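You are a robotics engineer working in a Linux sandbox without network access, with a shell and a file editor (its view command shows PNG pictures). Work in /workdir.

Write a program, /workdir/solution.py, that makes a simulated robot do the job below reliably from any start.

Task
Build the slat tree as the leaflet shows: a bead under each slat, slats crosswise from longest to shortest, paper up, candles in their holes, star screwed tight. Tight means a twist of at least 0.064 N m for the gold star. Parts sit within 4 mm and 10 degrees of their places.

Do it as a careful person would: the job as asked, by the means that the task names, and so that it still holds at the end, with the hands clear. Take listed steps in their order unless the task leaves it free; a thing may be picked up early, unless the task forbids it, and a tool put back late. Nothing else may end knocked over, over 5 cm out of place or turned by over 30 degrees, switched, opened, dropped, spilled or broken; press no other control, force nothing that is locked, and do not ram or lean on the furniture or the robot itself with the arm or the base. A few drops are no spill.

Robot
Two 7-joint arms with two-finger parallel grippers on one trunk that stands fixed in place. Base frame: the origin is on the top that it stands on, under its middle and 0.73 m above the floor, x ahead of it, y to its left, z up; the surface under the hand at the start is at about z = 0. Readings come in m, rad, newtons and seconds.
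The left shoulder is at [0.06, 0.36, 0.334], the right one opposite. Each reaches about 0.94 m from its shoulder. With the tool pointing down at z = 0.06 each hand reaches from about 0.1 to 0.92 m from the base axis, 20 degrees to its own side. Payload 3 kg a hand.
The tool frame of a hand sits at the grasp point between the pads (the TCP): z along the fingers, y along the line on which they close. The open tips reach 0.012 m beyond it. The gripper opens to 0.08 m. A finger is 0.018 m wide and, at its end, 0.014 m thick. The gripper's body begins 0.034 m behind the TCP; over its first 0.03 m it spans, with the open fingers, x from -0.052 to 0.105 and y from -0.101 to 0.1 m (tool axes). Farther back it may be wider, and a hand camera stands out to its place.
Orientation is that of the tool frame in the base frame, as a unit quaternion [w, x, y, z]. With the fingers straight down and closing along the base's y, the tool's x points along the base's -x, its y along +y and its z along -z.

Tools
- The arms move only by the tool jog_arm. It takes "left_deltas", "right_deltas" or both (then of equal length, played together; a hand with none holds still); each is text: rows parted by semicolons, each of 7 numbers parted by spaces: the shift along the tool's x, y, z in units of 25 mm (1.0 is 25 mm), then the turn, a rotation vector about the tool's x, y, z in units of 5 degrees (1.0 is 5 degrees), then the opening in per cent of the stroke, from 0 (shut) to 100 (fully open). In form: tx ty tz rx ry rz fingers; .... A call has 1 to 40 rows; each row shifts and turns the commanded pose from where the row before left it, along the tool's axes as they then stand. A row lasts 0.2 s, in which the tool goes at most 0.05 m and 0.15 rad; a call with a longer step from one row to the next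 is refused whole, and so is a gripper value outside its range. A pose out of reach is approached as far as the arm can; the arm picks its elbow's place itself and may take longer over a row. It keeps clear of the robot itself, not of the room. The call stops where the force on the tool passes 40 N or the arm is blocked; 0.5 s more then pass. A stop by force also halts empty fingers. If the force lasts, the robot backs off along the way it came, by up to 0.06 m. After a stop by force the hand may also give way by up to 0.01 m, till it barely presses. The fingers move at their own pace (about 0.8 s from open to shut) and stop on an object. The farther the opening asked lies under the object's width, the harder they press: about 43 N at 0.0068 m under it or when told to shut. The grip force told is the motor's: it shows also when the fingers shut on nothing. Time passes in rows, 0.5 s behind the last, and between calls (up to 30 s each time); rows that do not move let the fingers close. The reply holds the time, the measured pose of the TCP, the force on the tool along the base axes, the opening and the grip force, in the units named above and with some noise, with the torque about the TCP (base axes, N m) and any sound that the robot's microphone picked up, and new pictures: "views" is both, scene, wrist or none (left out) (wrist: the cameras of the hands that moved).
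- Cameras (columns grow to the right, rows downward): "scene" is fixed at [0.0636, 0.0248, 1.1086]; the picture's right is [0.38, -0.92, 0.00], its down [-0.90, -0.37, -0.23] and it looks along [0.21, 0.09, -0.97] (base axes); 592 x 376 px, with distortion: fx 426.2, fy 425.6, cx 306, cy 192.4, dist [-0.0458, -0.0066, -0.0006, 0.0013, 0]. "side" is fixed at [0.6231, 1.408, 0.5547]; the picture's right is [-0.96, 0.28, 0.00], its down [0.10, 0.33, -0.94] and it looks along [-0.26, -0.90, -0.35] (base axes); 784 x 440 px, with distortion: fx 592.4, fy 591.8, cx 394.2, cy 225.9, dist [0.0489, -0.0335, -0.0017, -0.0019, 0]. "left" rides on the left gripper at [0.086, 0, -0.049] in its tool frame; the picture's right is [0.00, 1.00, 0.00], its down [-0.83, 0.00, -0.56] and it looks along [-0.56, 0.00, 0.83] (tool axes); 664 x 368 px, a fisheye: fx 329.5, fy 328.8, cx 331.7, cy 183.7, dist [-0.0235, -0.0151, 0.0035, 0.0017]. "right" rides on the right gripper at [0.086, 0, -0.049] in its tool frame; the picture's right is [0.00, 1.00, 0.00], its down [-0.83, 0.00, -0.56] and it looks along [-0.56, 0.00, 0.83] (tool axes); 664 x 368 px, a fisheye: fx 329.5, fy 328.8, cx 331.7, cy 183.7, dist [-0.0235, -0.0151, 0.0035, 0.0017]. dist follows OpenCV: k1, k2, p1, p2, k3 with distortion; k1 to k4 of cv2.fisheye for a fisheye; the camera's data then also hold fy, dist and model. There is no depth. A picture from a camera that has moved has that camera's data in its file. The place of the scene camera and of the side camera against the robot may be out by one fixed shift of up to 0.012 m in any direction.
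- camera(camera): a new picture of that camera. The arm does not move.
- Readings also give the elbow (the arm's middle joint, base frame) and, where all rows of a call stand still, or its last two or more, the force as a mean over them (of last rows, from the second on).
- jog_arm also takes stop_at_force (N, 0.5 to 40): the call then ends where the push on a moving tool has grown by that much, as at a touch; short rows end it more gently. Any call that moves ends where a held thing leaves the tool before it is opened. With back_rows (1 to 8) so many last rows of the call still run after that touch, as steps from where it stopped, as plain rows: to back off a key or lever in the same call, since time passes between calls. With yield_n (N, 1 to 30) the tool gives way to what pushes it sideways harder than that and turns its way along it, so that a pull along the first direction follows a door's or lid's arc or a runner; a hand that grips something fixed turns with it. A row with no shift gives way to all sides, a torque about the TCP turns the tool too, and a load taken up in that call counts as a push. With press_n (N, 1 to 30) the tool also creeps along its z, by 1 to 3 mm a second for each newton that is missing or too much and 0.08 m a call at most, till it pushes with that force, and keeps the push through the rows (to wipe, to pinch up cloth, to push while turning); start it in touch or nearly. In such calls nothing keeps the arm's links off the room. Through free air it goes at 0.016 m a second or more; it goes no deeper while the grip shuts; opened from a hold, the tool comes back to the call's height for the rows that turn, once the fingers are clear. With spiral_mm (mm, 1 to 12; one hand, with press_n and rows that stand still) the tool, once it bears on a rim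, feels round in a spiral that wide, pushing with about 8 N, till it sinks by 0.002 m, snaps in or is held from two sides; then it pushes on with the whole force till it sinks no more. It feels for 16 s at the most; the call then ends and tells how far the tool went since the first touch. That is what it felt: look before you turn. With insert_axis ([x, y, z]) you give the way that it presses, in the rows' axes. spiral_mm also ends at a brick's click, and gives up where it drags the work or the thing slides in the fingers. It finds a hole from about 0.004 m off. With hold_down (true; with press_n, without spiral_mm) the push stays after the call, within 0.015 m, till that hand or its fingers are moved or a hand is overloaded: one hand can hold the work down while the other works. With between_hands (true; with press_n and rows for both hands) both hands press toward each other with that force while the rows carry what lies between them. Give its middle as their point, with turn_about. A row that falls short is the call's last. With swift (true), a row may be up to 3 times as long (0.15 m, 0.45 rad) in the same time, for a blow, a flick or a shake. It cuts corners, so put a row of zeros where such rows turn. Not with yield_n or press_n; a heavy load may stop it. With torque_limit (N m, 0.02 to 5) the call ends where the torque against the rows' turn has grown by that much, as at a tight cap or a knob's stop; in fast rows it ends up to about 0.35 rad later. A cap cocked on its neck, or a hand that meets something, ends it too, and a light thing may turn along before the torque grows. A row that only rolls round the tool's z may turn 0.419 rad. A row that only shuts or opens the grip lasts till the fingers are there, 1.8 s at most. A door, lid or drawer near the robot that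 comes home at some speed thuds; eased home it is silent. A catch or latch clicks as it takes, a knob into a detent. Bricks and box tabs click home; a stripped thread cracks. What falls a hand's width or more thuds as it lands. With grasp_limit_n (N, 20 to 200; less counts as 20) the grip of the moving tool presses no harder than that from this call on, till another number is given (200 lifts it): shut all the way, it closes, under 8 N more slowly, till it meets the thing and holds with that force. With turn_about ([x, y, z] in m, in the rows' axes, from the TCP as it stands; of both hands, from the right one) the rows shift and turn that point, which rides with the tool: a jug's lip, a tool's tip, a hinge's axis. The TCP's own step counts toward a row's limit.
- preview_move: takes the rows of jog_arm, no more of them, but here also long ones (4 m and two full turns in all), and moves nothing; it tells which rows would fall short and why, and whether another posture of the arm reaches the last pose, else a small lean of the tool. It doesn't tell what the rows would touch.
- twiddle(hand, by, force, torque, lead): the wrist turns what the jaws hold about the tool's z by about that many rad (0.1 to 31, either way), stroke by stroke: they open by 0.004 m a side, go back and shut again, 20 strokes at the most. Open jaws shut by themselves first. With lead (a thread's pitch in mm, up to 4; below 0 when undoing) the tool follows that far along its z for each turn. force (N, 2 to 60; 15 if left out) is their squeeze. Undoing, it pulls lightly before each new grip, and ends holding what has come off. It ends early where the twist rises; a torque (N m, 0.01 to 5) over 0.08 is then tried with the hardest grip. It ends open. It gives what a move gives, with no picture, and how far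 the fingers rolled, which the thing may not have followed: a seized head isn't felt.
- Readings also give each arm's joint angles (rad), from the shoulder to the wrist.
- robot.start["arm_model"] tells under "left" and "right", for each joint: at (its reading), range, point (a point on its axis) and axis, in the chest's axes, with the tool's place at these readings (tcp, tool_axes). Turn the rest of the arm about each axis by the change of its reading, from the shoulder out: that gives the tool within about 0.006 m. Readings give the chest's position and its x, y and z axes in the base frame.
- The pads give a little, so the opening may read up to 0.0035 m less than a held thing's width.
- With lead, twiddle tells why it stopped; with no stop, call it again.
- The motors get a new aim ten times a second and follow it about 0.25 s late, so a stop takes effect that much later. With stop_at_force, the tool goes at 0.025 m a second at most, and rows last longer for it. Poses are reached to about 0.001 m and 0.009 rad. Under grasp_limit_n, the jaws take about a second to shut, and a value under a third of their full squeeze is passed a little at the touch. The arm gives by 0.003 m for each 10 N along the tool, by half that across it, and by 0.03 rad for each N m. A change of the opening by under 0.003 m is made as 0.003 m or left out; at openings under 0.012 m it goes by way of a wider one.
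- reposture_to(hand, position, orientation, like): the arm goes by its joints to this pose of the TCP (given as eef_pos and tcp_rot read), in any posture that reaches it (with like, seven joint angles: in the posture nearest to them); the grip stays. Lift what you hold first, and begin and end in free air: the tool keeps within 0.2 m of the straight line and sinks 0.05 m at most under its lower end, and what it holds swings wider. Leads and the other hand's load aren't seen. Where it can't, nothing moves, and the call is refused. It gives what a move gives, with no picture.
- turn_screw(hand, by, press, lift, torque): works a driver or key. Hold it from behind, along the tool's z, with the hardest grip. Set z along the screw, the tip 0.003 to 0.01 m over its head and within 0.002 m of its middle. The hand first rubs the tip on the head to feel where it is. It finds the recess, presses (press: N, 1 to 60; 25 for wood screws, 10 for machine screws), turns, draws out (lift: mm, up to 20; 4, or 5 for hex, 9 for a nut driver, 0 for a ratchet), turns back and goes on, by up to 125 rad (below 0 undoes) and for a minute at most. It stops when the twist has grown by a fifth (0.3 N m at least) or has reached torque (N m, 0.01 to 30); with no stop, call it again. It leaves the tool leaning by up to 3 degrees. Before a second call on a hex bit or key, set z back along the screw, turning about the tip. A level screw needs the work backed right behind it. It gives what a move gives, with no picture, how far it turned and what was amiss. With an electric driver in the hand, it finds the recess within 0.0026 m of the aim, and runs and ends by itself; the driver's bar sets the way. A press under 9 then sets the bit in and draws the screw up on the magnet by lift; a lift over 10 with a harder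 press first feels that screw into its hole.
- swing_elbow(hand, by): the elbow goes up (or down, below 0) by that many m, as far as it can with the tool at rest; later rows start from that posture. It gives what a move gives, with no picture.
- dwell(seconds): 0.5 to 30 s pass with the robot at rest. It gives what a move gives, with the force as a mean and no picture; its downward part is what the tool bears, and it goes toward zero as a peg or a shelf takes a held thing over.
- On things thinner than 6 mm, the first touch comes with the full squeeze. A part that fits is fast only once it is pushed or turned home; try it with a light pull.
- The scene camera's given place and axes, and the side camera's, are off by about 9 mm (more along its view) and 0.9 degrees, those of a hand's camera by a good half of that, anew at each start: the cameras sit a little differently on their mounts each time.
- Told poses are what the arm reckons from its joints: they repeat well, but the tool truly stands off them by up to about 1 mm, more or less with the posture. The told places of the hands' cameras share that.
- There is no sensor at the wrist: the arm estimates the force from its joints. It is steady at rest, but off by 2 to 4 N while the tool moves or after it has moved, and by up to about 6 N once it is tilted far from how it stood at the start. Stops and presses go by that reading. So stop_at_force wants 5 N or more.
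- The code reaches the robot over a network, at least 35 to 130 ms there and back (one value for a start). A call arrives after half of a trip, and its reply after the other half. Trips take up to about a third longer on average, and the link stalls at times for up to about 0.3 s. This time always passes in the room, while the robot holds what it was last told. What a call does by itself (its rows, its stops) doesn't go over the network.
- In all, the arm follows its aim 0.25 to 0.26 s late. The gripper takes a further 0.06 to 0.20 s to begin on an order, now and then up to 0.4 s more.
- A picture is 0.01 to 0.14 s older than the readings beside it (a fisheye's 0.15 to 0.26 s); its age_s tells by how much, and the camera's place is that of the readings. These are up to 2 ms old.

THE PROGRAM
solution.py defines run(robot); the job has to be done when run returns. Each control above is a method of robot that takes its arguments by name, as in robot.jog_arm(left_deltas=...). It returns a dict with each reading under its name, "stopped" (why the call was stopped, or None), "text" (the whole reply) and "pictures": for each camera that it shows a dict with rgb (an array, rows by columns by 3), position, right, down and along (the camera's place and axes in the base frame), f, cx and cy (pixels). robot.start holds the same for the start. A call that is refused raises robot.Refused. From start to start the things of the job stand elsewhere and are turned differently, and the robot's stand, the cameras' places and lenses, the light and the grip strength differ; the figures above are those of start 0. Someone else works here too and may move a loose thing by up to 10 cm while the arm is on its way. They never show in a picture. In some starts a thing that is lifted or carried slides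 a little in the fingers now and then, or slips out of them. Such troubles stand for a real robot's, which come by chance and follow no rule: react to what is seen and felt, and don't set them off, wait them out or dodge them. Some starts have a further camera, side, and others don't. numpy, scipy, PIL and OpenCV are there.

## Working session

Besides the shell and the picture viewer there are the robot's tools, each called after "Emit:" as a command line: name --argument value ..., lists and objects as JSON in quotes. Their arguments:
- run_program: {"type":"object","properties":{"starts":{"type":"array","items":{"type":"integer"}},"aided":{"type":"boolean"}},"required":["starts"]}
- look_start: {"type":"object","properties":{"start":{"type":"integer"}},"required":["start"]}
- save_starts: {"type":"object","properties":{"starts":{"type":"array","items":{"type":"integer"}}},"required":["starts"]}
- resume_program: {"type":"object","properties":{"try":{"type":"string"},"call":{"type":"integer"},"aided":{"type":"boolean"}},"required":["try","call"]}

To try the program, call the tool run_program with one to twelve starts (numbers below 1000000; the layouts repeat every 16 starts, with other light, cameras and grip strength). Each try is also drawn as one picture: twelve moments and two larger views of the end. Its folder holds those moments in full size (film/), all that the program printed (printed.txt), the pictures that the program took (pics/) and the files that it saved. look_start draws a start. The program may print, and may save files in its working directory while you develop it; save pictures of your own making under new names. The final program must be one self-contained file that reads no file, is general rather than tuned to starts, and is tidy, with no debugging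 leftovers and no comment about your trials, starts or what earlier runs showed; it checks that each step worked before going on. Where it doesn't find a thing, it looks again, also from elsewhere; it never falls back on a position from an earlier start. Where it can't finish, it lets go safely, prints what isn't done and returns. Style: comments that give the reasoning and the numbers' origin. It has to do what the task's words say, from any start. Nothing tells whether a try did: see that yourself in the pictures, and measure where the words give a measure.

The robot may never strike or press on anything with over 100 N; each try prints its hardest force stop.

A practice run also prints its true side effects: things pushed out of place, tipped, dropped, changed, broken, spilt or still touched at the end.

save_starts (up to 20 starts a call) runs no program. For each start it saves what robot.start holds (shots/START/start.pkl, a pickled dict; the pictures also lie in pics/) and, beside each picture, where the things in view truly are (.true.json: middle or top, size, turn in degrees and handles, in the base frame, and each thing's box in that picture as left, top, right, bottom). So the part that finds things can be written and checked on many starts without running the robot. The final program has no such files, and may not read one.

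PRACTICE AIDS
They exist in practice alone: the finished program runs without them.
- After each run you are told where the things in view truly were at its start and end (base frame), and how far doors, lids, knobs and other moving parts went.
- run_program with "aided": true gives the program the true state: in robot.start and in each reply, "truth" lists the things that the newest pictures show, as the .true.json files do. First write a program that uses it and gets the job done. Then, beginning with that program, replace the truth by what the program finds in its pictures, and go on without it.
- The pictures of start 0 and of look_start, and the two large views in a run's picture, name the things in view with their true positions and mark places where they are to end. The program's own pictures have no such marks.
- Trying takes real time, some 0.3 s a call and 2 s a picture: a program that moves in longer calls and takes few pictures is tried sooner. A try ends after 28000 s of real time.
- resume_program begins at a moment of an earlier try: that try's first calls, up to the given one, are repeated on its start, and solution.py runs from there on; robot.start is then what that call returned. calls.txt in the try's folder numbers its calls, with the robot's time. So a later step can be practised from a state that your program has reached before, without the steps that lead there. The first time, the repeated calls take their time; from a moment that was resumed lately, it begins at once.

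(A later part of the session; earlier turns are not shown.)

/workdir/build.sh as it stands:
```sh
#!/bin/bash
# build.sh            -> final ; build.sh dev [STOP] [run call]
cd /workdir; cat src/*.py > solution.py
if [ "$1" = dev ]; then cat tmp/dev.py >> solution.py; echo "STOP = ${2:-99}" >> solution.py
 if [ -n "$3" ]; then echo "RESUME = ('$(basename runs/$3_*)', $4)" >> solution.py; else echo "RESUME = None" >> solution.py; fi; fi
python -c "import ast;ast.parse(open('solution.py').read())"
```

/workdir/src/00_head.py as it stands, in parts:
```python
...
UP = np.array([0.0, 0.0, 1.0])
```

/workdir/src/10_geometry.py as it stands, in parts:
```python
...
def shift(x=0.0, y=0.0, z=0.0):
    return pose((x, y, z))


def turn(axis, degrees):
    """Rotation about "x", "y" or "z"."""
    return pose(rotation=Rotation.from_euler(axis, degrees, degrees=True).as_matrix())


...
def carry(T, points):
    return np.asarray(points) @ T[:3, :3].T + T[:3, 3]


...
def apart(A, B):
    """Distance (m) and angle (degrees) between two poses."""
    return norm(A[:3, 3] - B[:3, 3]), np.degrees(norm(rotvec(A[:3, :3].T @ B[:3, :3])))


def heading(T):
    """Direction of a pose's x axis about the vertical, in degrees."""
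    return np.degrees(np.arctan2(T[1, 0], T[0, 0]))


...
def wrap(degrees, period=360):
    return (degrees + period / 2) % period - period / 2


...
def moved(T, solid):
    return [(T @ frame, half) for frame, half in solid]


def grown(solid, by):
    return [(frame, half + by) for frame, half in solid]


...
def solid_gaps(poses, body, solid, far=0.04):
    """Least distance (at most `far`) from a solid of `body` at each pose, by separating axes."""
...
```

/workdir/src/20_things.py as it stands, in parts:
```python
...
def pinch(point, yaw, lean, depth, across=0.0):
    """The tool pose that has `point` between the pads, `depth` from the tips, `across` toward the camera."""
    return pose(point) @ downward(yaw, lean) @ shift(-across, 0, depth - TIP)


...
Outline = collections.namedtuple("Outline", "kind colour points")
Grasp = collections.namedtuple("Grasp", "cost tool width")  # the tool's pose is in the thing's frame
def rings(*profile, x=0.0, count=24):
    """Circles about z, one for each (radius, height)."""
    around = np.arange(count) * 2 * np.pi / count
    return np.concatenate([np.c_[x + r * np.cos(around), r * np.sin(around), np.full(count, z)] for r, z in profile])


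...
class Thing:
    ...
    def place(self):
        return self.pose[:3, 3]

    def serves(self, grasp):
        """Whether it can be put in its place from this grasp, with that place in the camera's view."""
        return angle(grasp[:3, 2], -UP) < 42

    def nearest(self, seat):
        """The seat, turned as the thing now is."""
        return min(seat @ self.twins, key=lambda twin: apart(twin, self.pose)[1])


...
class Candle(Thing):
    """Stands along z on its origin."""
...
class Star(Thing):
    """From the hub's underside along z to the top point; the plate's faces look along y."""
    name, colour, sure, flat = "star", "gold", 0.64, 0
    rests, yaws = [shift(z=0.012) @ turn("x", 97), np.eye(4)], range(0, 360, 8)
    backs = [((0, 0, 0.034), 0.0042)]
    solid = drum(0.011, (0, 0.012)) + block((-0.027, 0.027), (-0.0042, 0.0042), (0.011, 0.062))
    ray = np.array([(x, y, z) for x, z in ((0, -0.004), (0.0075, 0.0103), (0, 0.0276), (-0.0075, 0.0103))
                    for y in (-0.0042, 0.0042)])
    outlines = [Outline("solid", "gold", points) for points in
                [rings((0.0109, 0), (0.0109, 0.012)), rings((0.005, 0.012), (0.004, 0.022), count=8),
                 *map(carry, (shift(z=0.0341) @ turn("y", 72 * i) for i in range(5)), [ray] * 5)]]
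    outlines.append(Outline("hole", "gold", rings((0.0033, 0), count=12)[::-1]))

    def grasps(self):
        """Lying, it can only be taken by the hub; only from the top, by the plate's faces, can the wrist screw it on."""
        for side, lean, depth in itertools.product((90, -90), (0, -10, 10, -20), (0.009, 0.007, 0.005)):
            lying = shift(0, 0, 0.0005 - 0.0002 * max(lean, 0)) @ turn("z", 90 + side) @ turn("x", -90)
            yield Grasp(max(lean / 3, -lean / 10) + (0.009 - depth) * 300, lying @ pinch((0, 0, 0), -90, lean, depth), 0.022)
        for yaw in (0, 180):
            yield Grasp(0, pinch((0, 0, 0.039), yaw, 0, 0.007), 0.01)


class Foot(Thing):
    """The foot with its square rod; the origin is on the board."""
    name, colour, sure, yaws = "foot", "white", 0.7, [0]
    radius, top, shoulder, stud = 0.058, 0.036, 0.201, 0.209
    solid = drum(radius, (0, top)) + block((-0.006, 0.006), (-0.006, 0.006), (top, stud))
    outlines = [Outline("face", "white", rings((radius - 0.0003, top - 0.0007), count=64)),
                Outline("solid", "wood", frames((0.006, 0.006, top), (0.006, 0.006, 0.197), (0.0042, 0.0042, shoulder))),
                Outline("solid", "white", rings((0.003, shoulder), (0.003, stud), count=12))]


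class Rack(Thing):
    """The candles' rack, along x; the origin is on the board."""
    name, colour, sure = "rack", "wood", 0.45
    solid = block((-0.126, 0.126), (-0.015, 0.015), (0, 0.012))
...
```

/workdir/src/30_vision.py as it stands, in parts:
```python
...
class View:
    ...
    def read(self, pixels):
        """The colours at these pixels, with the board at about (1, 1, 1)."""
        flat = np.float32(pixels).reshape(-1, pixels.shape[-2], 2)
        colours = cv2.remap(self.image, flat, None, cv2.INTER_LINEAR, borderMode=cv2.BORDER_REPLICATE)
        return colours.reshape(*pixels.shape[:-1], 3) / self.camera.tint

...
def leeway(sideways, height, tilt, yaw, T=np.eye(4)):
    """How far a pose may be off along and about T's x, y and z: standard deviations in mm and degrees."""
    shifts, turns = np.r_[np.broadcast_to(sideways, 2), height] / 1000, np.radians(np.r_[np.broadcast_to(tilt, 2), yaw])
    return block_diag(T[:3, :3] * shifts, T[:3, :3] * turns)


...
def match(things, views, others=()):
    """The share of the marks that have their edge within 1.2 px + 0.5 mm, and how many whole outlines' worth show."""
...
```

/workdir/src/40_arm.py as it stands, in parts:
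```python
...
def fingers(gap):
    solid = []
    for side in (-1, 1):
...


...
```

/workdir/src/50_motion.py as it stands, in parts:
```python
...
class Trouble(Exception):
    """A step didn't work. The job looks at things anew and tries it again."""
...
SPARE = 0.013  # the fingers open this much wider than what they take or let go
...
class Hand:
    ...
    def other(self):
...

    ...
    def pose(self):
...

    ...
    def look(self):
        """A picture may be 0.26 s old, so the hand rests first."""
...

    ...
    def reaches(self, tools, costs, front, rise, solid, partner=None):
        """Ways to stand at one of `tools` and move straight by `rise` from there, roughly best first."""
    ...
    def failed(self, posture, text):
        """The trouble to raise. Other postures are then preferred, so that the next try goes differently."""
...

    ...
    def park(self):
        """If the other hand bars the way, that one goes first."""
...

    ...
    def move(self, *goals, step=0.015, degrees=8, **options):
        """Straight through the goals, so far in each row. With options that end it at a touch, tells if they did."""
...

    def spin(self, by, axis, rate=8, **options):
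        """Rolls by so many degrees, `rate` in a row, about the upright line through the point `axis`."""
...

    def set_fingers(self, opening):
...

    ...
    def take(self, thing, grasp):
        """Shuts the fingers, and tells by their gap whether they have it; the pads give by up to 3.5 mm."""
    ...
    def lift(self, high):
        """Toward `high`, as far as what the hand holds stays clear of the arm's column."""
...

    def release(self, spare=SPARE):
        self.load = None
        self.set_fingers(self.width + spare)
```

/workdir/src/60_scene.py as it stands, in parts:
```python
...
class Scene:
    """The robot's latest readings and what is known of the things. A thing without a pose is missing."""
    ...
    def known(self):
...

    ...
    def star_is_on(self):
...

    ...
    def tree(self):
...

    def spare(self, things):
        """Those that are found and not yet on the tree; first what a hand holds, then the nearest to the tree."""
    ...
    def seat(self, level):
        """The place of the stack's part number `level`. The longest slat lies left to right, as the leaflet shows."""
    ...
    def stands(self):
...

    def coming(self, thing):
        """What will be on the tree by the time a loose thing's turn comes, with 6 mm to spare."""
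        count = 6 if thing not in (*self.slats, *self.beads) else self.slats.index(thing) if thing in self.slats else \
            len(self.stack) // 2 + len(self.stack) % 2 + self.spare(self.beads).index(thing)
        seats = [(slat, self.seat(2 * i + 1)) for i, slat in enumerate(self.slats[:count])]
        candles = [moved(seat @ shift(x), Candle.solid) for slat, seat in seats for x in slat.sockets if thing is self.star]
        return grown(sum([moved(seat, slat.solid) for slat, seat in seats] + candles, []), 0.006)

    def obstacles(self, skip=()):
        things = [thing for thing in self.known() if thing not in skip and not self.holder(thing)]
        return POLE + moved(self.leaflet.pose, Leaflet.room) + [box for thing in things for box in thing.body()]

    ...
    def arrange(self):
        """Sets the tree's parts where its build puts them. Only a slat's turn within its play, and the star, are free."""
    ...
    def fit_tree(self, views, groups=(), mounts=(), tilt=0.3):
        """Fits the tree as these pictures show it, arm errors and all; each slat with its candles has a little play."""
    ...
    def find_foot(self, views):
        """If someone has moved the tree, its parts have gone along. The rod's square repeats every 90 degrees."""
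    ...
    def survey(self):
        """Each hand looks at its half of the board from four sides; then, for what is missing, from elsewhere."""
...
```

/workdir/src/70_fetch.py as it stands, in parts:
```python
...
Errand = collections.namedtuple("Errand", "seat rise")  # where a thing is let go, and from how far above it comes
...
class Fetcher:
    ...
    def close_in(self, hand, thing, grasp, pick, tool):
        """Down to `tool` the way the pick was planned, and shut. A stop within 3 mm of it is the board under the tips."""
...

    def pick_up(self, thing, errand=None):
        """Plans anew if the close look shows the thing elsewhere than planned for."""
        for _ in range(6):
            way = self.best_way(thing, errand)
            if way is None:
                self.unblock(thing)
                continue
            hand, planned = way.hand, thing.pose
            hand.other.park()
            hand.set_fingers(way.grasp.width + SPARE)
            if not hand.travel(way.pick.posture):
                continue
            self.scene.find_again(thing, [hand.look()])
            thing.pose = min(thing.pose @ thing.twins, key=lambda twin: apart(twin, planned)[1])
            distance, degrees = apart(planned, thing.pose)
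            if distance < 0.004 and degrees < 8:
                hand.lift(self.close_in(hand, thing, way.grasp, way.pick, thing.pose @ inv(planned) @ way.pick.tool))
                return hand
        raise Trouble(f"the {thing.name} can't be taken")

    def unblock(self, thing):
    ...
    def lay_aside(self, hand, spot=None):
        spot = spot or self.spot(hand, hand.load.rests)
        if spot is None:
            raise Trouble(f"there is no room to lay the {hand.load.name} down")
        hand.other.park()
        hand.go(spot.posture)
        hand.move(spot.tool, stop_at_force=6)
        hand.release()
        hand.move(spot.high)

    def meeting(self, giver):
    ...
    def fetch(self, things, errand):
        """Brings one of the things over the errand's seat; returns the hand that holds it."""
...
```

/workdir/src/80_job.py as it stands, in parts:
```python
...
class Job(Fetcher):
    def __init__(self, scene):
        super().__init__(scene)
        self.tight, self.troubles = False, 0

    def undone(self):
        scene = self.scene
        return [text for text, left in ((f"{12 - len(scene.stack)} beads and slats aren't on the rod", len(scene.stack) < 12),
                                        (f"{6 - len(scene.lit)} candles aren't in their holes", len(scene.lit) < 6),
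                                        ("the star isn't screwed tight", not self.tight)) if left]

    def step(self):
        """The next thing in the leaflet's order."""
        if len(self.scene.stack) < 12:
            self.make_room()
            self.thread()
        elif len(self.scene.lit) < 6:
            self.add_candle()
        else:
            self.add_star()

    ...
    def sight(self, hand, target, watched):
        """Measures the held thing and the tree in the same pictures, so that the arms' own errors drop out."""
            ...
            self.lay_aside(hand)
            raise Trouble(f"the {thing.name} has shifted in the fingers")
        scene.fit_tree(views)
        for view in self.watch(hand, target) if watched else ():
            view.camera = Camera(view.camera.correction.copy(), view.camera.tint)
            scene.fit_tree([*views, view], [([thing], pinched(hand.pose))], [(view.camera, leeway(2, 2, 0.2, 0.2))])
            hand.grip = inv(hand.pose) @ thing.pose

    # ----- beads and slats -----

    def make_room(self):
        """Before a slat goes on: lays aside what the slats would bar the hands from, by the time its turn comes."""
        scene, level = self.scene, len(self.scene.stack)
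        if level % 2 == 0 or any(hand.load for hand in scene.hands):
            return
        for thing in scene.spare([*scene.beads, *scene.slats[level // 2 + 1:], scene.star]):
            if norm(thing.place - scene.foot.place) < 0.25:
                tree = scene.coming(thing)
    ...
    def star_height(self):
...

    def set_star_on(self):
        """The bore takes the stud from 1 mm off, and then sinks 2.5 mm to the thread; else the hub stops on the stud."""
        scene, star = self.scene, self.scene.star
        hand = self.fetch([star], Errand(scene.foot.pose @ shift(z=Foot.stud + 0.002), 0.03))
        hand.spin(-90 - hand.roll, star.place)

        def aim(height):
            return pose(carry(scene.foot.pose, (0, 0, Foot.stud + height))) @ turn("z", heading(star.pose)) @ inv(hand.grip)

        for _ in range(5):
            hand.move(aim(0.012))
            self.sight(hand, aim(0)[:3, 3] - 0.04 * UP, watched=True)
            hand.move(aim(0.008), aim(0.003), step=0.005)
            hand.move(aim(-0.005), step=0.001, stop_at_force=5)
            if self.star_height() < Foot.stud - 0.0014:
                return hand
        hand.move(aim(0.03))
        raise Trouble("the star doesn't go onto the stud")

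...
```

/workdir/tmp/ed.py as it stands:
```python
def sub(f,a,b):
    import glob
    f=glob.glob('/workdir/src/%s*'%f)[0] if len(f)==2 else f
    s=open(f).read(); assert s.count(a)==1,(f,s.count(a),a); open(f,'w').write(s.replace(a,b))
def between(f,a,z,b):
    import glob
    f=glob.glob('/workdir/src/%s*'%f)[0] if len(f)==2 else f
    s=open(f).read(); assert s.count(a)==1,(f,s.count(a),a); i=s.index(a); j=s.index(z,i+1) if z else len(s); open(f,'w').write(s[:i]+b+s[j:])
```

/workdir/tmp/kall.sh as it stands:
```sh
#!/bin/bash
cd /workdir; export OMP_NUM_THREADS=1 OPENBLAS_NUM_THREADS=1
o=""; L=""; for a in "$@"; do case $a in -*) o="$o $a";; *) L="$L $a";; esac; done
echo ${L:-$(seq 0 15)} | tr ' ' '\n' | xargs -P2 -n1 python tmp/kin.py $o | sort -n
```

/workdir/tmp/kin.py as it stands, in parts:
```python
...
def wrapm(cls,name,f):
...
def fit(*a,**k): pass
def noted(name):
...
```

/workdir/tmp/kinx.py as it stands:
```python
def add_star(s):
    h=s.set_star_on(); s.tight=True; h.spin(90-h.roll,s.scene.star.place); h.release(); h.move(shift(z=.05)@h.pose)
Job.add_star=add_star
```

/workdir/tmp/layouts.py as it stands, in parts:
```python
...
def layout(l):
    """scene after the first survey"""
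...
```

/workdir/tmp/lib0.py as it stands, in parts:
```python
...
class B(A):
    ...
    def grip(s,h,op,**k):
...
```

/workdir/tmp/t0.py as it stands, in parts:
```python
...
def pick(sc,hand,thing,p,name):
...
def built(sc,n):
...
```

View /workdir/runs/023_start0/film.png

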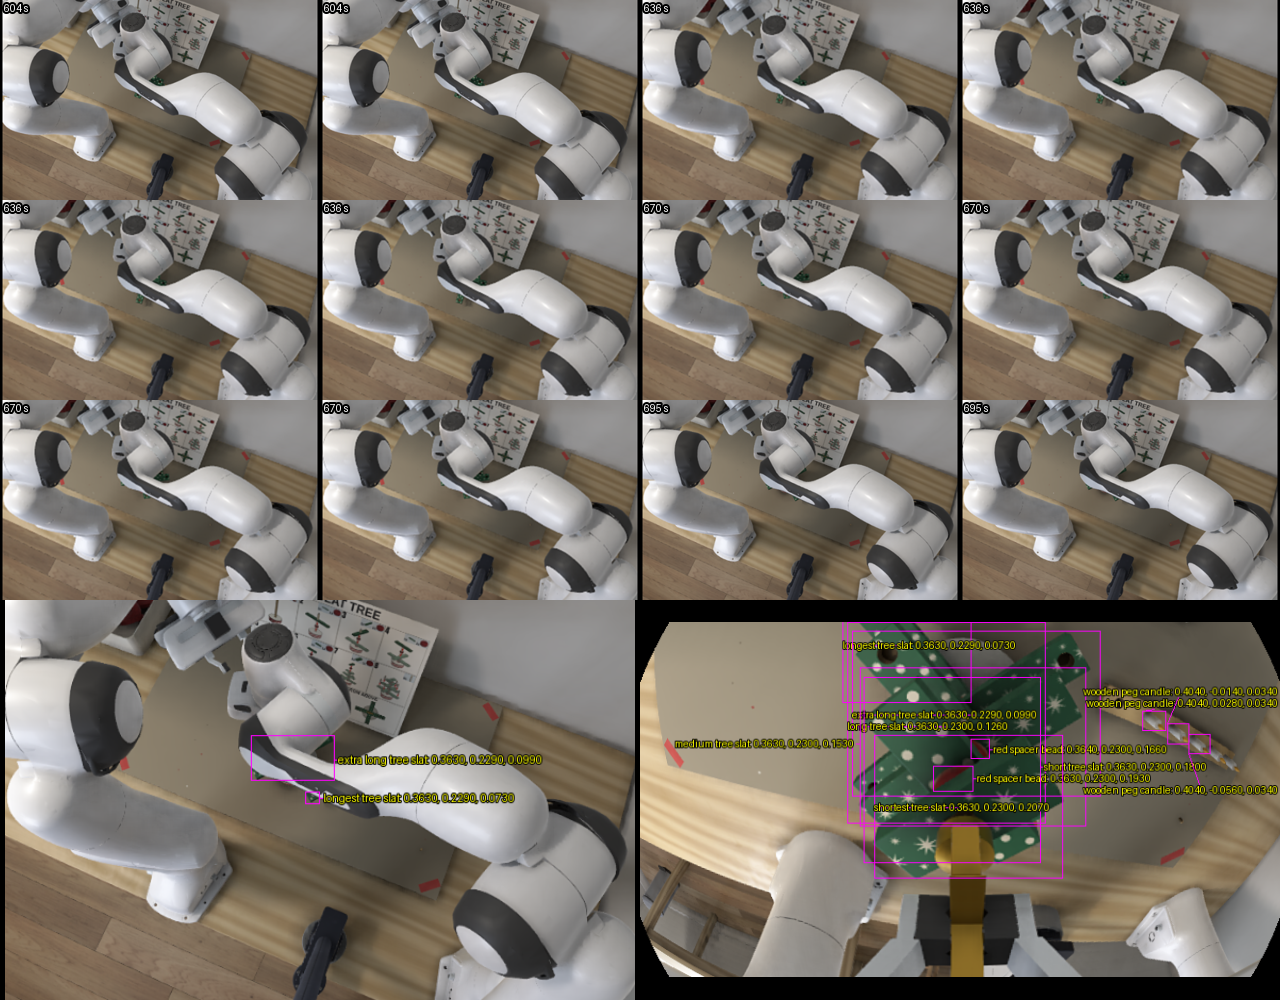

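```bash
cd /workdir && cat > tmp/e1.py <<'EOF'
exec(open('/workdir/tmp/ed.py').read())
sub('20','''                Outline("solid", "white", rings((0.003, shoulder), (0.003, stud), count=12))]
''','''                Outline("solid", "white", rings((0.003, shoulder), (0.003, stud), count=12))]

    def grasps(self):
        for yaw in range(0, 360, 90):
            yield Grasp(0, pinch((0, 0, 0.185), yaw, 0, 0.007), 0.012)
''')
sub('70','''    def pick_up(self, thing, errand=None):
        """Plans anew if the close look shows the thing elsewhere than planned for."""''','''    def seize(self, thing, errand=None):
        """Grips a thing; tells the hand, and the pose it came from. Plans anew if the close look shows the thing elsewhere."""''')
sub('70','''                hand.lift(self.close_in(hand, thing, way.grasp, way.pick, thing.pose @ inv(planned) @ way.pick.tool))
                return hand
        raise Trouble(f"the {thing.name} can't be taken")
''','''                return hand, self.close_in(hand, thing, way.grasp, way.pick, thing.pose @ inv(planned) @ way.pick.tool)
        raise Trouble(f"the {thing.name} can't be taken")

    def pick_up(self, thing, errand=None):
        hand, high = self.seize(thing, errand)
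        hand.lift(high)
        return hand
''')
between('60','''    def coming(self, thing):''','''    def obstacles(''','''    def built(self, count=6, candles=False):
        """The solid that so many slats will make on the rod."""
        seats = [(slat, self.seat(2 * i + 1)) for i, slat in enumerate(self.slats[:count])]
        return sum([moved(seat, slat.solid) for slat, seat in seats]
                   + [moved(seat @ shift(x), Candle.solid) for slat, seat in seats for x in slat.sockets if candles], [])

    def coming(self, thing):
        """What will be on the tree by the time a loose thing's turn comes, with 6 mm to spare."""
        count = 6
        if thing in self.slats:
            count = self.slats.index(thing)
        elif thing in self.beads:
            count = (len(self.stack) + 1) // 2 + self.spare(self.beads).index(thing)
        return grown(self.built(count, candles=thing is self.star), 0.006)

''')
sub('80','''        self.tight, self.troubles = False, 0
''','''        self.tight, self.troubles = False, 0
        self.shifted = np.zeros(3)  # how far the foot has been set from where it stood
''')
sub('80','''        if len(self.scene.stack) < 12:
            self.make_room()''','''        if not self.scene.stack and not any(hand.load for hand in self.scene.hands):
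            self.set_foot()
        if len(self.scene.stack) < 12:
            self.make_room()''')
sub('80','''    # ----- beads and slats -----
''','''    # ----- the foot -----

    def holes_in_reach(self):
        """Whether a hand will get to each of the finished tree's holes, and stay 2 cm from the arms' columns."""
        scene, candle = self.scene, Candle()
        grasps = np.array([grasp.tool for grasp in candle.grasps() if candle.serves(grasp.tool)])
        solid = scene.obstacles([*scene.beads, *scene.slats, scene.star]) + scene.built() + grown(scene.stands(), 0.016)
        holes = [scene.seat(2 * scene.slats.index(slat) + 1) @ shift(x) for slat, x in scene.holes()]
        return all(any(next(hand.reaches(hole @ grasps, np.zeros(len(grasps)), fingers(0.011 + SPARE), 0.025 * UP, solid), None)
                       for hand in scene.hands) for hole in holes)

    def carry_tree(self, hand, goal):
        """By rod or star, and only just off the board, so that nothing falls if it slips."""
        motion = goal @ inv(self.scene.foot.pose)
        down = motion @ hand.pose
        hand.move(shift(z=0.004) @ hand.pose, shift(z=0.004) @ down, down, step=0.003, degrees=3)
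        for part in self.scene.tree():
            part.pose = motion @ part.pose

    def set_foot(self):
        """Where a column is too near for the candles, the tree is built a little aside, and set back at the end."""
        scene, foot, start = self.scene, self.scene.foot, self.scene.foot.pose
        if self.shifted.any() or self.holes_in_reach():
            return
        for length, yaw in itertools.product((0.02, 0.03, 0.04), (0, -30, 30, -60, 60, -90, 90)):
            slide = carry(turn("z", yaw), (length, 0, 0))
            foot.pose = pose(slide) @ start
            better = solid_gaps(foot.pose[None], foot.solid, scene.obstacles([foot]))[0] > 0.004 and self.holes_in_reach()
            foot.pose = start
            if better:
                hand, high = self.seize(foot)
                try:
                    self.shifted = slide
                    self.carry_tree(hand, pose(slide) @ foot.pose)
                finally:
                    hand.let_go(0.06)
                return scene.find_foot([hand.look()])

    # ----- beads and slats -----
''')
sub('50','''    def release(self, spare=SPARE):
        self.load = None
        self.set_fingers(self.width + spare)
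''','''    def release(self, spare=SPARE):
        self.load = None
        self.set_fingers(self.width + spare)

    def let_go(self, rise):
        self.release()
        self.move(shift(z=rise) @ self.pose)
''')
sub('80','''        hand.release()
        hand.move(shift(z=high[2, 3] - hand.pose[2, 3]) @ hand.pose)
''','''        hand.let_go(high[2, 3] - hand.pose[2, 3])
''')
EOF
python tmp/e1.py && ./build.sh && cat > tmp/q1.py <<'EOF'
exec(open('/workdir/tmp/kin.py').read())
for l in range(16):
    sc=layout(l); t=time.time(); print(l,sc.foot.place,Job(sc).holes_in_reach(),'%.1f'%(time.time()-t))
EOF
python tmp/q1.py
```

```text
0 [0.36 0.23 0.01] True 0.9
1 [0.36 0.28 0.01] True 1.0
2 [0.36 0.18 0.01] True 0.9
3 [ 0.36 -0.02  0.01] True 0.8
4 [0.36 0.23 0.01] True 0.9
5 [0.36 0.18 0.01] True 0.9
6 [0.31 0.23 0.01] True 1.4
7 [0.36 0.28 0.01] True 0.9
8 [0.31 0.28 0.01] False 0.8
9 [0.36 0.28 0.01] True 1.0
10 [0.31 0.23 0.01] True 1.4
11 [0.36 0.28 0.01] True 1.0
12 [0.36 0.18 0.01] True 0.9
13 [0.36 0.18 0.01] True 0.9
14 [0.36 0.13 0.01] True 0.9
15 [0.36 0.13 0.01] True 0.9
```

```bash
cd /workdir && cat > tmp/e1.py <<'EOF'
exec(open('/workdir/tmp/ed.py').read())
sub('80','''        self.shifted = np.zeros(3)  # how far the foot has been set from where it stood
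''','''        self.home = None  # where the foot stood at first
''')
sub('80','''        if not self.scene.stack and not any(hand.load for hand in self.scene.hands):
            self.set_foot()
''','''        if self.home is None:
            self.home = self.scene.foot.pose
        if not self.scene.stack and not any(hand.load for hand in self.scene.hands):
            self.set_foot()
''')
sub('80','''        if self.shifted.any() or self.holes_in_reach():
            return
        for length, yaw in itertools.product((0.02, 0.03, 0.04), (0, -30, 30, -60, 60, -90, 90)):
            slide = carry(turn("z", yaw), (length, 0, 0))
            foot.pose = pose(slide) @ start
''','''        for length, yaw in itertools.product((0.02, 0.03, 0.04), (0, -30, 30, -60, 60, -90, 90)) if not self.holes_in_reach() else ():
            goal = foot.pose = pose(carry(turn("z", yaw), (length, 0, 0))) @ self.home
''')
sub('80','''                hand, high = self.seize(foot)
                try:
                    self.shifted = slide
                    self.carry_tree(hand, pose(slide) @ foot.pose)
''','''                hand, _ = self.seize(foot)
                try:
                    self.carry_tree(hand, goal)
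''')
sub('80','''        motion = goal @ inv(self.scene.foot.pose)
        down = motion @ hand.pose
        hand.move(shift(z=0.004) @ hand.pose, shift(z=0.004) @ down, down, step=0.003, degrees=3)
''','''        foot = self.scene.foot
        motion = shift(*goal[:2, 3]) @ turn("z", wrap(heading(goal) - heading(foot.pose), 180)) @ shift(*-foot.place[:2])
        down = motion @ hand.pose
        hand.move(shift(z=0.004) @ hand.pose, shift(z=0.004) @ down, down, step=0.004, degrees=4)
''')
between('80','''    def set_star_on(self):''',None,'''    def tree_hangs(self, hand):
        """A light pull on the star: if the thread has caught, the tree comes up with it."""
        scene, parts = self.scene, self.scene.tree()
        scene.fit_tree([hand.look()])
        before, low = scene.foot.place[2], hand.pose
        hand.move(shift(z=0.007) @ low, step=0.004)
        lifted = hand.pose[2, 3] - low[2, 3]
        for part in parts:
            part.pose = shift(z=lifted / 2) @ part.pose
        fit([(parts, leeway(0.3, 5, 0.1, 0.3))], [hand.look()], scene.known(), reach=10)
        hangs = scene.foot.place[2] - before > lifted / 2
        hand.move(low if hangs else shift(z=0.012) @ low, step=0.004)
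        scene.arrange()
        return hangs

    def set_star_on(self):
        """The bore takes the stud from 1 mm off. If the pictures' aim keeps missing, it is tried all round that."""
        scene, star = self.scene, self.scene.star
        hand = self.fetch([star], Errand(scene.foot.pose @ shift(z=Foot.stud + 0.002), 0.03))
        for attempt in range(8):
            off = carry(turn("z", 120 * attempt + 60 * (attempt > 4)), (0.001 * (attempt > 1), 0, 0))

            def aim(height):
                return pose(carry(scene.foot.pose, (0, 0, Foot.stud + height)) + off) @ turn("z", heading(star.pose)) @ inv(hand.grip)

            hand.spin(-90 - hand.roll, star.place)
            hand.move(aim(0.012))
            self.sight(hand, carry(scene.foot.pose, (0, 0, Foot.stud)), watched=True)
            hand.other.park()
            hand.move(aim(0.008), aim(0.003), step=0.005)
            hand.move(aim(-0.005), step=0.001, stop_at_force=5)
            hand.spin(90 - hand.roll, star.place, rate=6, press_n=5)
            if self.tree_hangs(hand):
                return hand
        hand.move(aim(0.03))
        raise hand.failed(hand.q, "the star's thread doesn't catch")

    def grip_star(self, hand):
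        star = self.scene.star
        upright = pose(star.place) @ turn("z", heading(star.pose))
        grasp = min((grasp for grasp in star.grasps() if star.serves(grasp.tool)), key=lambda g: apart(upright @ g.tool, hand.pose)[1])
        hand.move(upright @ grasp.tool)
        if not hand.take(star, grasp):
            raise Trouble("the fingers missed the star")

    def find_star(self, views):
        """The star and the tree under it, in the same pictures."""
        scene, star = self.scene, self.scene.star
        star.pose = pose(carry(scene.foot.pose, (0, 0, self.star_height()))) @ turn("z", heading(star.pose))
        scene.fit_tree(views, [([star], leeway(0.3, 2, 0.5, 5))])
        if match([star], views, scene.known()).share < star.sure - 0.1:
            raise Trouble("the star isn't on the stud")

    def turn_home(self, hand):
        """One stroke in slow steps; tells whether the star has come to its seat, which is a hard stop.

        Pressed with 18 N the loose foot holds about 0.4 N m, so the wrist stops at 0.2: three times what
        "tight" asks for, and twice the wander of the torque's reading. A real stop comes again after a new grip.
        """
        star, gently = self.scene.star, dict(press_n=18, torque_limit=0.2)
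        while hand.roll < 85:
            if hand.spin(min(25, 90 - hand.roll), star.place, rate=2, **gently):
                hand.release()
                self.grip_star(hand)
                if hand.spin(10, star.place, rate=1, **gently):
                    return True
        return False

    def add_star(self):
        """Half turns, since the plate is the same after one; the pitch is 1 mm, and the last 2.5 mm go slowly."""
        scene, star = self.scene, self.scene.star
        hand = self.seize(star, Errand(star.pose, 0.03))[0] if scene.star_is_on() else self.set_star_on()
        try:
            for _ in range(24):
                hand.release(spare=0.056)  # wide enough to pass round the star's points
                views = [hand.look()]
                hand.spin(-90 - hand.roll, star.place)
                self.find_star([*views, hand.look()])
                if self.tight:
                    break
                self.grip_star(hand)
                if self.star_height() > Star.seat + 0.0025:
                    hand.spin(90 - hand.roll, star.place, press_n=6)
                else:
                    self.tight = self.turn_home(hand)
            if not self.tight:
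                raise Trouble("the star doesn't come to its seat")
            distance, degrees = apart(scene.foot.pose, scene.foot.nearest(self.home))
            if (distance > 0.003 or degrees > 4) and solid_gaps(self.home[None], scene.foot.solid, scene.obstacles(scene.tree()))[0] > 0:
                self.grip_star(hand)
                self.carry_tree(hand, self.home)
        finally:
            hand.let_go(0.05)


def run(robot):
    scene = Scene(robot)
    job, unsure = Job(scene), True
    while (unsure or job.undone()) and job.troubles < 6:
        try:
            if unsure:
                scene.survey()
                unsure = False
            else:
                job.step()
                job.troubles, unsure = 0, not job.undone()  # the finished tree gets a last look from all sides
        except (Trouble, robot.Refused) as trouble:
            print(f"Looking again: {trouble}")
            job.troubles, unsure = job.troubles + 1, True
    for hand in scene.hands:
        with contextlib.suppress(Trouble, robot.Refused):
            if hand.load:
                job.lay_aside(hand)
            hand.park()
    print("Not done: " + "; ".join(job.undone()) if job.undone() else "The tree is built.")
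''')
sub('80','''("the star isn't screwed tight", not self.tight))''','''("the star isn't screwed tight", not (self.tight and scene.star_is_on())))''')
sub('20','''    backs = [((0, 0, 0.034), 0.0042)]
''','''    backs = [((0, 0, 0.034), 0.0042)]
    seat = 0.1995  # the height of its hub on the foot when it is screwed home
''')
sub('50','''    def let_go(self, rise):
        self.release()
''','''    def let_go(self, rise):
        if self.load:
            self.release()
''')
EOF
python tmp/e1.py && cat > tmp/kinx.py <<'EOF'
Job.tree_hangs=lambda s,h:True
Scene.find_foot=lambda *a:None
def find_star(s,views):
    s.scene.star.pose=pose(carry(s.scene.foot.pose,(0,0,s.star_height()-.003)))@turn('z',heading(s.scene.star.pose))
Job.find_star=find_star
def turn_home(s,h): h.spin(25,s.scene.star.place,rate=2,press_n=1); return True
Job.turn_home=turn_home
wrapm(Job,'carry_tree',noted('carry_tree'))
EOF
./build.sh && (time tmp/kall.sh 8 0) 2>&1 | cut -c1-600
```

```text
0 t=585 cpu=197 == laid bead [ 79.82 -300.06 7.52]|== hand_over star
8 t=645 cpu=88 == carry_tree foot|== drag 80 mm slat|== hand_over star|== carry_tree star

real	3m18.519s
user	4m43.315s
sys	0m1.810s
```

```bash
cd /workdir && ./build.sh dev
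```

```text
(no output)
```

Emit:
run_program --starts '[16,24,19,29]' --aided true

```text
start 16: the program ran to its end; ended at 1556 s after 796 calls; force stops 0; side effects: none; picture: runs/032_start16/film.png
truly, at the start (base frame, m): red spacer bead middle [0.317, 0.059, 0.017], turned -56.0 degrees; longest tree slat middle [0.374, 0.5, 0.015], turned -90.0 degrees; red spacer bead middle [0.173, 0.044, 0.012], turned 54.0 degrees; extra long tree slat middle [0.173, 0.491, 0.013], turned 82.0 degrees; red spacer bead middle [0.389, 0.136, 0.017], turned 84.0 degrees; long tree slat middle [0.439, 0.49, 0.015], turned -90.0 degrees; red spacer bead middle [0.175, 0.149, 0.013], turned -88.0 degrees; medium tree slat middle [0.322, 0.551, 0.015], turned -97.0 degrees; red spacer bead middle [0.25, -0.069, 0.017], turned -70.0 degrees; short tree slat middle [0.265, -0.199, 0.015], turned 127.0 degrees; red spacer bead middle [0.48, 0.111, 0.017], turned -25.0 degrees; shortest tree slat middle [0.53, 0.531, 0.015], turned 132.0 degrees; wooden peg candle middle [0.404, 0.07, 0.034], turned -90.0 degrees; wooden peg candle middle [0.404, 0.028, 0.034], turned -90.0 degrees; wooden peg candle middle [0.404, -0.014, 0.034], turned -90.0 degrees; wooden peg candle middle [0.404, -0.056, 0.034], turned -90.0 degrees
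truly, at the end (base frame, m): red spacer bead middle [0.359, 0.23, 0.106], turned -77.0 degrees; longest tree slat middle [0.359, 0.23, 0.066], turned -90.0 degrees; red spacer bead middle [0.359, 0.23, 0.16], turned 59.0 degrees; extra long tree slat middle [0.359, 0.23, 0.093], turned 1.0 degrees; long tree slat middle [0.359, 0.23, 0.12], turned -89.0 degrees; red spacer bead middle [0.359, 0.23, 0.133], turned -134.0 degrees; medium tree slat middle [0.359, 0.231, 0.146], turned -179.0 degrees; red spacer bead middle [0.359, 0.23, 0.187], turned -20.0 degrees; short tree slat middle [0.359, 0.231, 0.173], turned -90.0 degrees; red spacer bead middle [0.359, 0.23, 0.079], turned -23.0 degrees; shortest tree slat middle [0.359, 0.23, 0.2], turned -180.0 degrees; wooden peg candle middle [0.359, 0.126, 0.094], turned -64.0 degrees; wooden peg candle middle [0.358, 0.332, 0.094], turned 81.0 degrees; wooden peg candle middle [0.272, 0.229, 0.12], turned 62.0 degrees; wooden peg candle middle [0.309, -0.01, 0.034], turned 169.0 degrees; wooden peg candle middle [0.252, -0.007, 0.015], turned -179.0 degrees
Looking again: the candle is out of both hands' reach
Looking again: the candle isn't where it was
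Looking again: the candle isn't where it was
Looking again: the candle doesn't go into its hole
Looking again: the tree isn't where it was
Looking again: the candle isn't where it was
Looking again: the tree isn't where it was
Looking again: the tree isn't where it was
Looking again: the tree isn't where it was
Looking again: the tree isn't where it was
Not done: 3 candles aren't in their holes; the star isn't screwed tight

start 24: the program ran to its end; ended at 1593 s after 970 calls; force stops 0; side effects: none; picture: runs/032_start24/film.png
truly, at the start (base frame, m): red spacer bead middle [0.212, 0.229, 0.017], turned -138.0 degrees; longest tree slat middle [0.324, 0.55, 0.015], turned -90.0 degrees; red spacer bead middle [0.214, 0.105, 0.017], turned 51.0 degrees; extra long tree slat middle [0.137, 0.578, 0.015], turned 76.0 degrees; red spacer bead middle [0.299, 0.147, 0.017], turned 107.0 degrees; long tree slat middle [0.389, 0.54, 0.015], turned -90.0 degrees; red spacer bead middle [0.222, -0.102, 0.017], turned -6.0 degrees; medium tree slat middle [0.259, 0.52, 0.015], turned -90.0 degrees; red spacer bead middle [0.285, -0.167, 0.013], turned -42.0 degrees; short tree slat middle [0.468, 0.026, 0.015], turned 17.0 degrees; red spacer bead middle [0.224, 0.162, 0.017], turned 91.0 degrees; shortest tree slat middle [0.511, 0.568, 0.015], turned 33.0 degrees; wooden peg candle middle [0.354, 0.12, 0.034], turned -90.0 degrees; wooden peg candle middle [0.354, 0.078, 0.034], turned -90.0 degrees; wooden peg candle middle [0.354, 0.036, 0.034], turned -90.0 degrees; wooden peg candle middle [0.354, -0.006, 0.034], turned -90.0 degrees
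truly, at the end (base frame, m): red spacer bead middle [0.336, 0.266, 0.08], turned -139.0 degrees; longest tree slat middle [0.336, 0.266, 0.066], turned 90.0 degrees; red spacer bead middle [0.336, 0.266, 0.133], turned -2.0 degrees; extra long tree slat middle [0.336, 0.266, 0.093], turned 0.0 degrees; red spacer bead middle [0.336, 0.266, 0.053], turned 84.0 degrees; long tree slat middle [0.336, 0.266, 0.12], turned 90.0 degrees; red spacer bead middle [0.336, 0.266, 0.16], turned -43.0 degrees; medium tree slat middle [0.336, 0.266, 0.147], turned 180.0 degrees; red spacer bead middle [0.336, 0.266, 0.187], turned 121.0 degrees; short tree slat middle [0.336, 0.266, 0.173], turned 90.0 degrees; red spacer bead middle [0.336, 0.266, 0.106], turned 50.0 degrees; shortest tree slat middle [0.336, 0.266, 0.2], turned 0.0 degrees; wooden peg candle middle [0.336, 0.369, 0.097], turned 63.0 degrees; wooden peg candle middle [0.46, 0.195, 0.015], turned 32.0 degrees; wooden peg candle middle [0.248, 0.265, 0.121], turned -136.0 degrees; wooden peg candle middle [0.203, 0.011, 0.015], turned 90.0 degrees
Looking again: the right hand fell short: stopped in row 7 (right hand): the arm was blocked; the commanded pose is now the measured one
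Looking again: the candle doesn't go into its hole
Looking again: the candle doesn't go into its hole
Looking again: the candle doesn't go into its hole
Looking again: the right hand fell short: out of reach
Looking again: the tree isn't where it was
Looking again: the candle is out of both hands' reach
Looking again: the tree isn't where it was
Looking again: the candle doesn't go into its hole
Looking again: the candle doesn't go into its hole
Not done: 5 candles aren't in their holes; the star isn't screwed tight

start 19: the program ran to its end; ended at 1924 s after 884 calls; force stops 1, the hardest at 40 N; side effects: none; picture: runs/032_start19/film.png
truly, at the start (base frame, m): red spacer bead middle [0.194, -0.149, 0.017], turned 105.0 degrees; longest tree slat middle [0.374, 0.25, 0.015], turned -90.0 degrees; red spacer bead middle [0.203, -0.087, 0.017], turned -46.0 degrees; extra long tree slat middle [0.254, 0.196, 0.015], turned 93.0 degrees; red spacer bead middle [0.511, -0.409, 0.017], turned -21.0 degrees; long tree slat middle [0.439, 0.24, 0.015], turned -90.0 degrees; red spacer bead middle [0.424, -0.452, 0.017], turned 129.0 degrees; medium tree slat middle [0.133, 0.181, 0.006], turned 91.0 degrees; red spacer bead middle [0.543, -0.287, 0.017], turned 101.0 degrees; short tree slat middle [0.456, -0.186, 0.015], turned -88.0 degrees; red spacer bead middle [0.245, -0.414, 0.017], turned -178.0 degrees; shortest tree slat middle [0.513, 0.268, 0.015], turned 126.0 degrees; wooden peg candle middle [0.404, -0.18, 0.034], turned -90.0 degrees; wooden peg candle middle [0.404, -0.222, 0.034], turned -90.0 degrees; wooden peg candle middle [0.404, -0.264, 0.034], turned -90.0 degrees; wooden peg candle middle [0.404, -0.306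, 0.034], turned -90.0 degrees
truly, at the end (base frame, m): red spacer bead middle [0.359, -0.019, 0.079], turned 135.0 degrees; longest tree slat middle [0.359, -0.02, 0.066], turned -90.0 degrees; red spacer bead middle [0.359, -0.02, 0.052], turned -112.0 degrees; extra long tree slat middle [0.359, -0.02, 0.093], turned 0.0 degrees; red spacer bead middle [0.359, -0.019, 0.16], turned 6.0 degrees; long tree slat middle [0.359, -0.02, 0.119], turned -90.0 degrees; red spacer bead middle [0.359, -0.02, 0.187], turned -96.0 degrees; medium tree slat middle [0.359, -0.02, 0.146], turned 180.0 degrees; red spacer bead middle [0.359, -0.02, 0.106], turned 148.0 degrees; short tree slat middle [0.359, -0.02, 0.173], turned -90.0 degrees; red spacer bead middle [0.359, -0.02, 0.133], turned 176.0 degrees; shortest tree slat middle [0.359, -0.02, 0.2], turned 180.0 degrees; wooden peg candle middle [0.358, -0.123, 0.094], turned -140.0 degrees; wooden peg candle middle [0.36, 0.083, 0.094], turned 48.0 degrees; wooden peg candle middle [0.286, -0.02, 0.114], turned 69.0 degrees; wooden peg candle middle [0.266, -0.038, 0.015], turned 18.0 degrees
Looking again: the right hand fell short: stopped in row 8 (right hand): the force on the tool passed its limit at 40 N (the readings are from after the stop); the commanded pose is now the measured one
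Looking again: the candle doesn't go into its hole
Looking again: the tree isn't where it was
Looking again: the tree isn't where it was
Looking again: the candle is out of both hands' reach
Looking again: the candle is out of both hands' reach
Looking again: the candle is out of both hands' reach
Looking again: the candle is out of both hands' reach
Looking again: the candle is out of both hands' reach
Looking again: the candle is out of both hands' reach
Not done: 5 candles aren't in their holes; the star isn't screwed tight

start 29: the program ran to its end; ended at 1285 s after 727 calls; force stops 0; side effects: none; picture: runs/032_start29/film.png
truly, at the start (base frame, m): red spacer bead middle [0.289, -0.112, 0.017], turned 75.0 degrees; longest tree slat middle [0.358, 0.428, 0.015], turned 87.0 degrees; red spacer bead middle [0.477, -0.221, 0.017], turned -97.0 degrees; extra long tree slat middle [0.208, 0.534, 0.015], turned -173.0 degrees; red spacer bead middle [0.57, -0.063, 0.017], turned 74.0 degrees; long tree slat middle [0.443, 0.429, 0.015], turned -79.0 degrees; red spacer bead middle [0.378, -0.244, 0.017], turned -21.0 degrees; medium tree slat middle [0.203, 0.389, 0.015], turned -64.0 degrees; red spacer bead middle [0.425, 0.079, 0.017], turned 149.0 degrees; short tree slat middle [0.484, -0.06, 0.015], turned -90.0 degrees; red spacer bead middle [0.529, -0.162, 0.017], turned 42.0 degrees; shortest tree slat middle [0.533, 0.433, 0.015], turned -165.0 degrees; wooden peg candle middle [0.404, 0.02, 0.034], turned -90.0 degrees; wooden peg candle middle [0.404, -0.022, 0.034], turned -90.0 degrees; wooden peg candle middle [0.404, -0.064, 0.034], turned -90.0 degrees; wooden peg candle middle [0.404, -0.106, 0.034], turned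 -90.0 degrees
truly, at the end (base frame, m): red spacer bead middle [0.358, 0.181, 0.079], turned 40.0 degrees; longest tree slat middle [0.359, 0.181, 0.066], turned -95.0 degrees; red spacer bead middle [0.358, 0.18, 0.16], turned -21.0 degrees; extra long tree slat middle [0.359, 0.181, 0.093], turned 177.0 degrees; long tree slat middle [0.359, 0.181, 0.119], turned 87.0 degrees; red spacer bead middle [0.359, 0.181, 0.187], turned 153.0 degrees; medium tree slat middle [0.359, 0.181, 0.146], turned -2.0 degrees; red spacer bead middle [0.359, 0.181, 0.052], turned 134.0 degrees; short tree slat middle [0.359, 0.181, 0.173], turned 88.0 degrees; red spacer bead middle [0.358, 0.181, 0.133], turned 60.0 degrees; shortest tree slat middle [0.359, 0.181, 0.2], turned -2.0 degrees; wooden peg candle middle [0.369, 0.279, 0.087], turned 120.0 degrees; wooden peg candle middle [0.347, 0.079, 0.094], turned -173.0 degrees; wooden peg candle middle [0.248, 0.02, 0.015], turned -180.0 degrees; wooden peg candle middle [0.404, -0.106, 0.034], turned -90.0 degrees; wooden peg candle middle [0.404, -0.148, 0.034], turned -90.0 degrees
Looking again: the bead isn't where it was
Looking again: the fingers missed the bead
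Looking again: the candle doesn't go into its hole
Looking again: the tree isn't where it was
Looking again: the tree isn't where it was
Looking again: the tree isn't where it was
Looking again: the right hand fell short: out of reach
Looking again: no free way for the right arm
Looking again: no free way for the right arm
Looking again: no free way for the right arm
Not done: 5 candles aren't in their holes; the star isn't screwed tight
```

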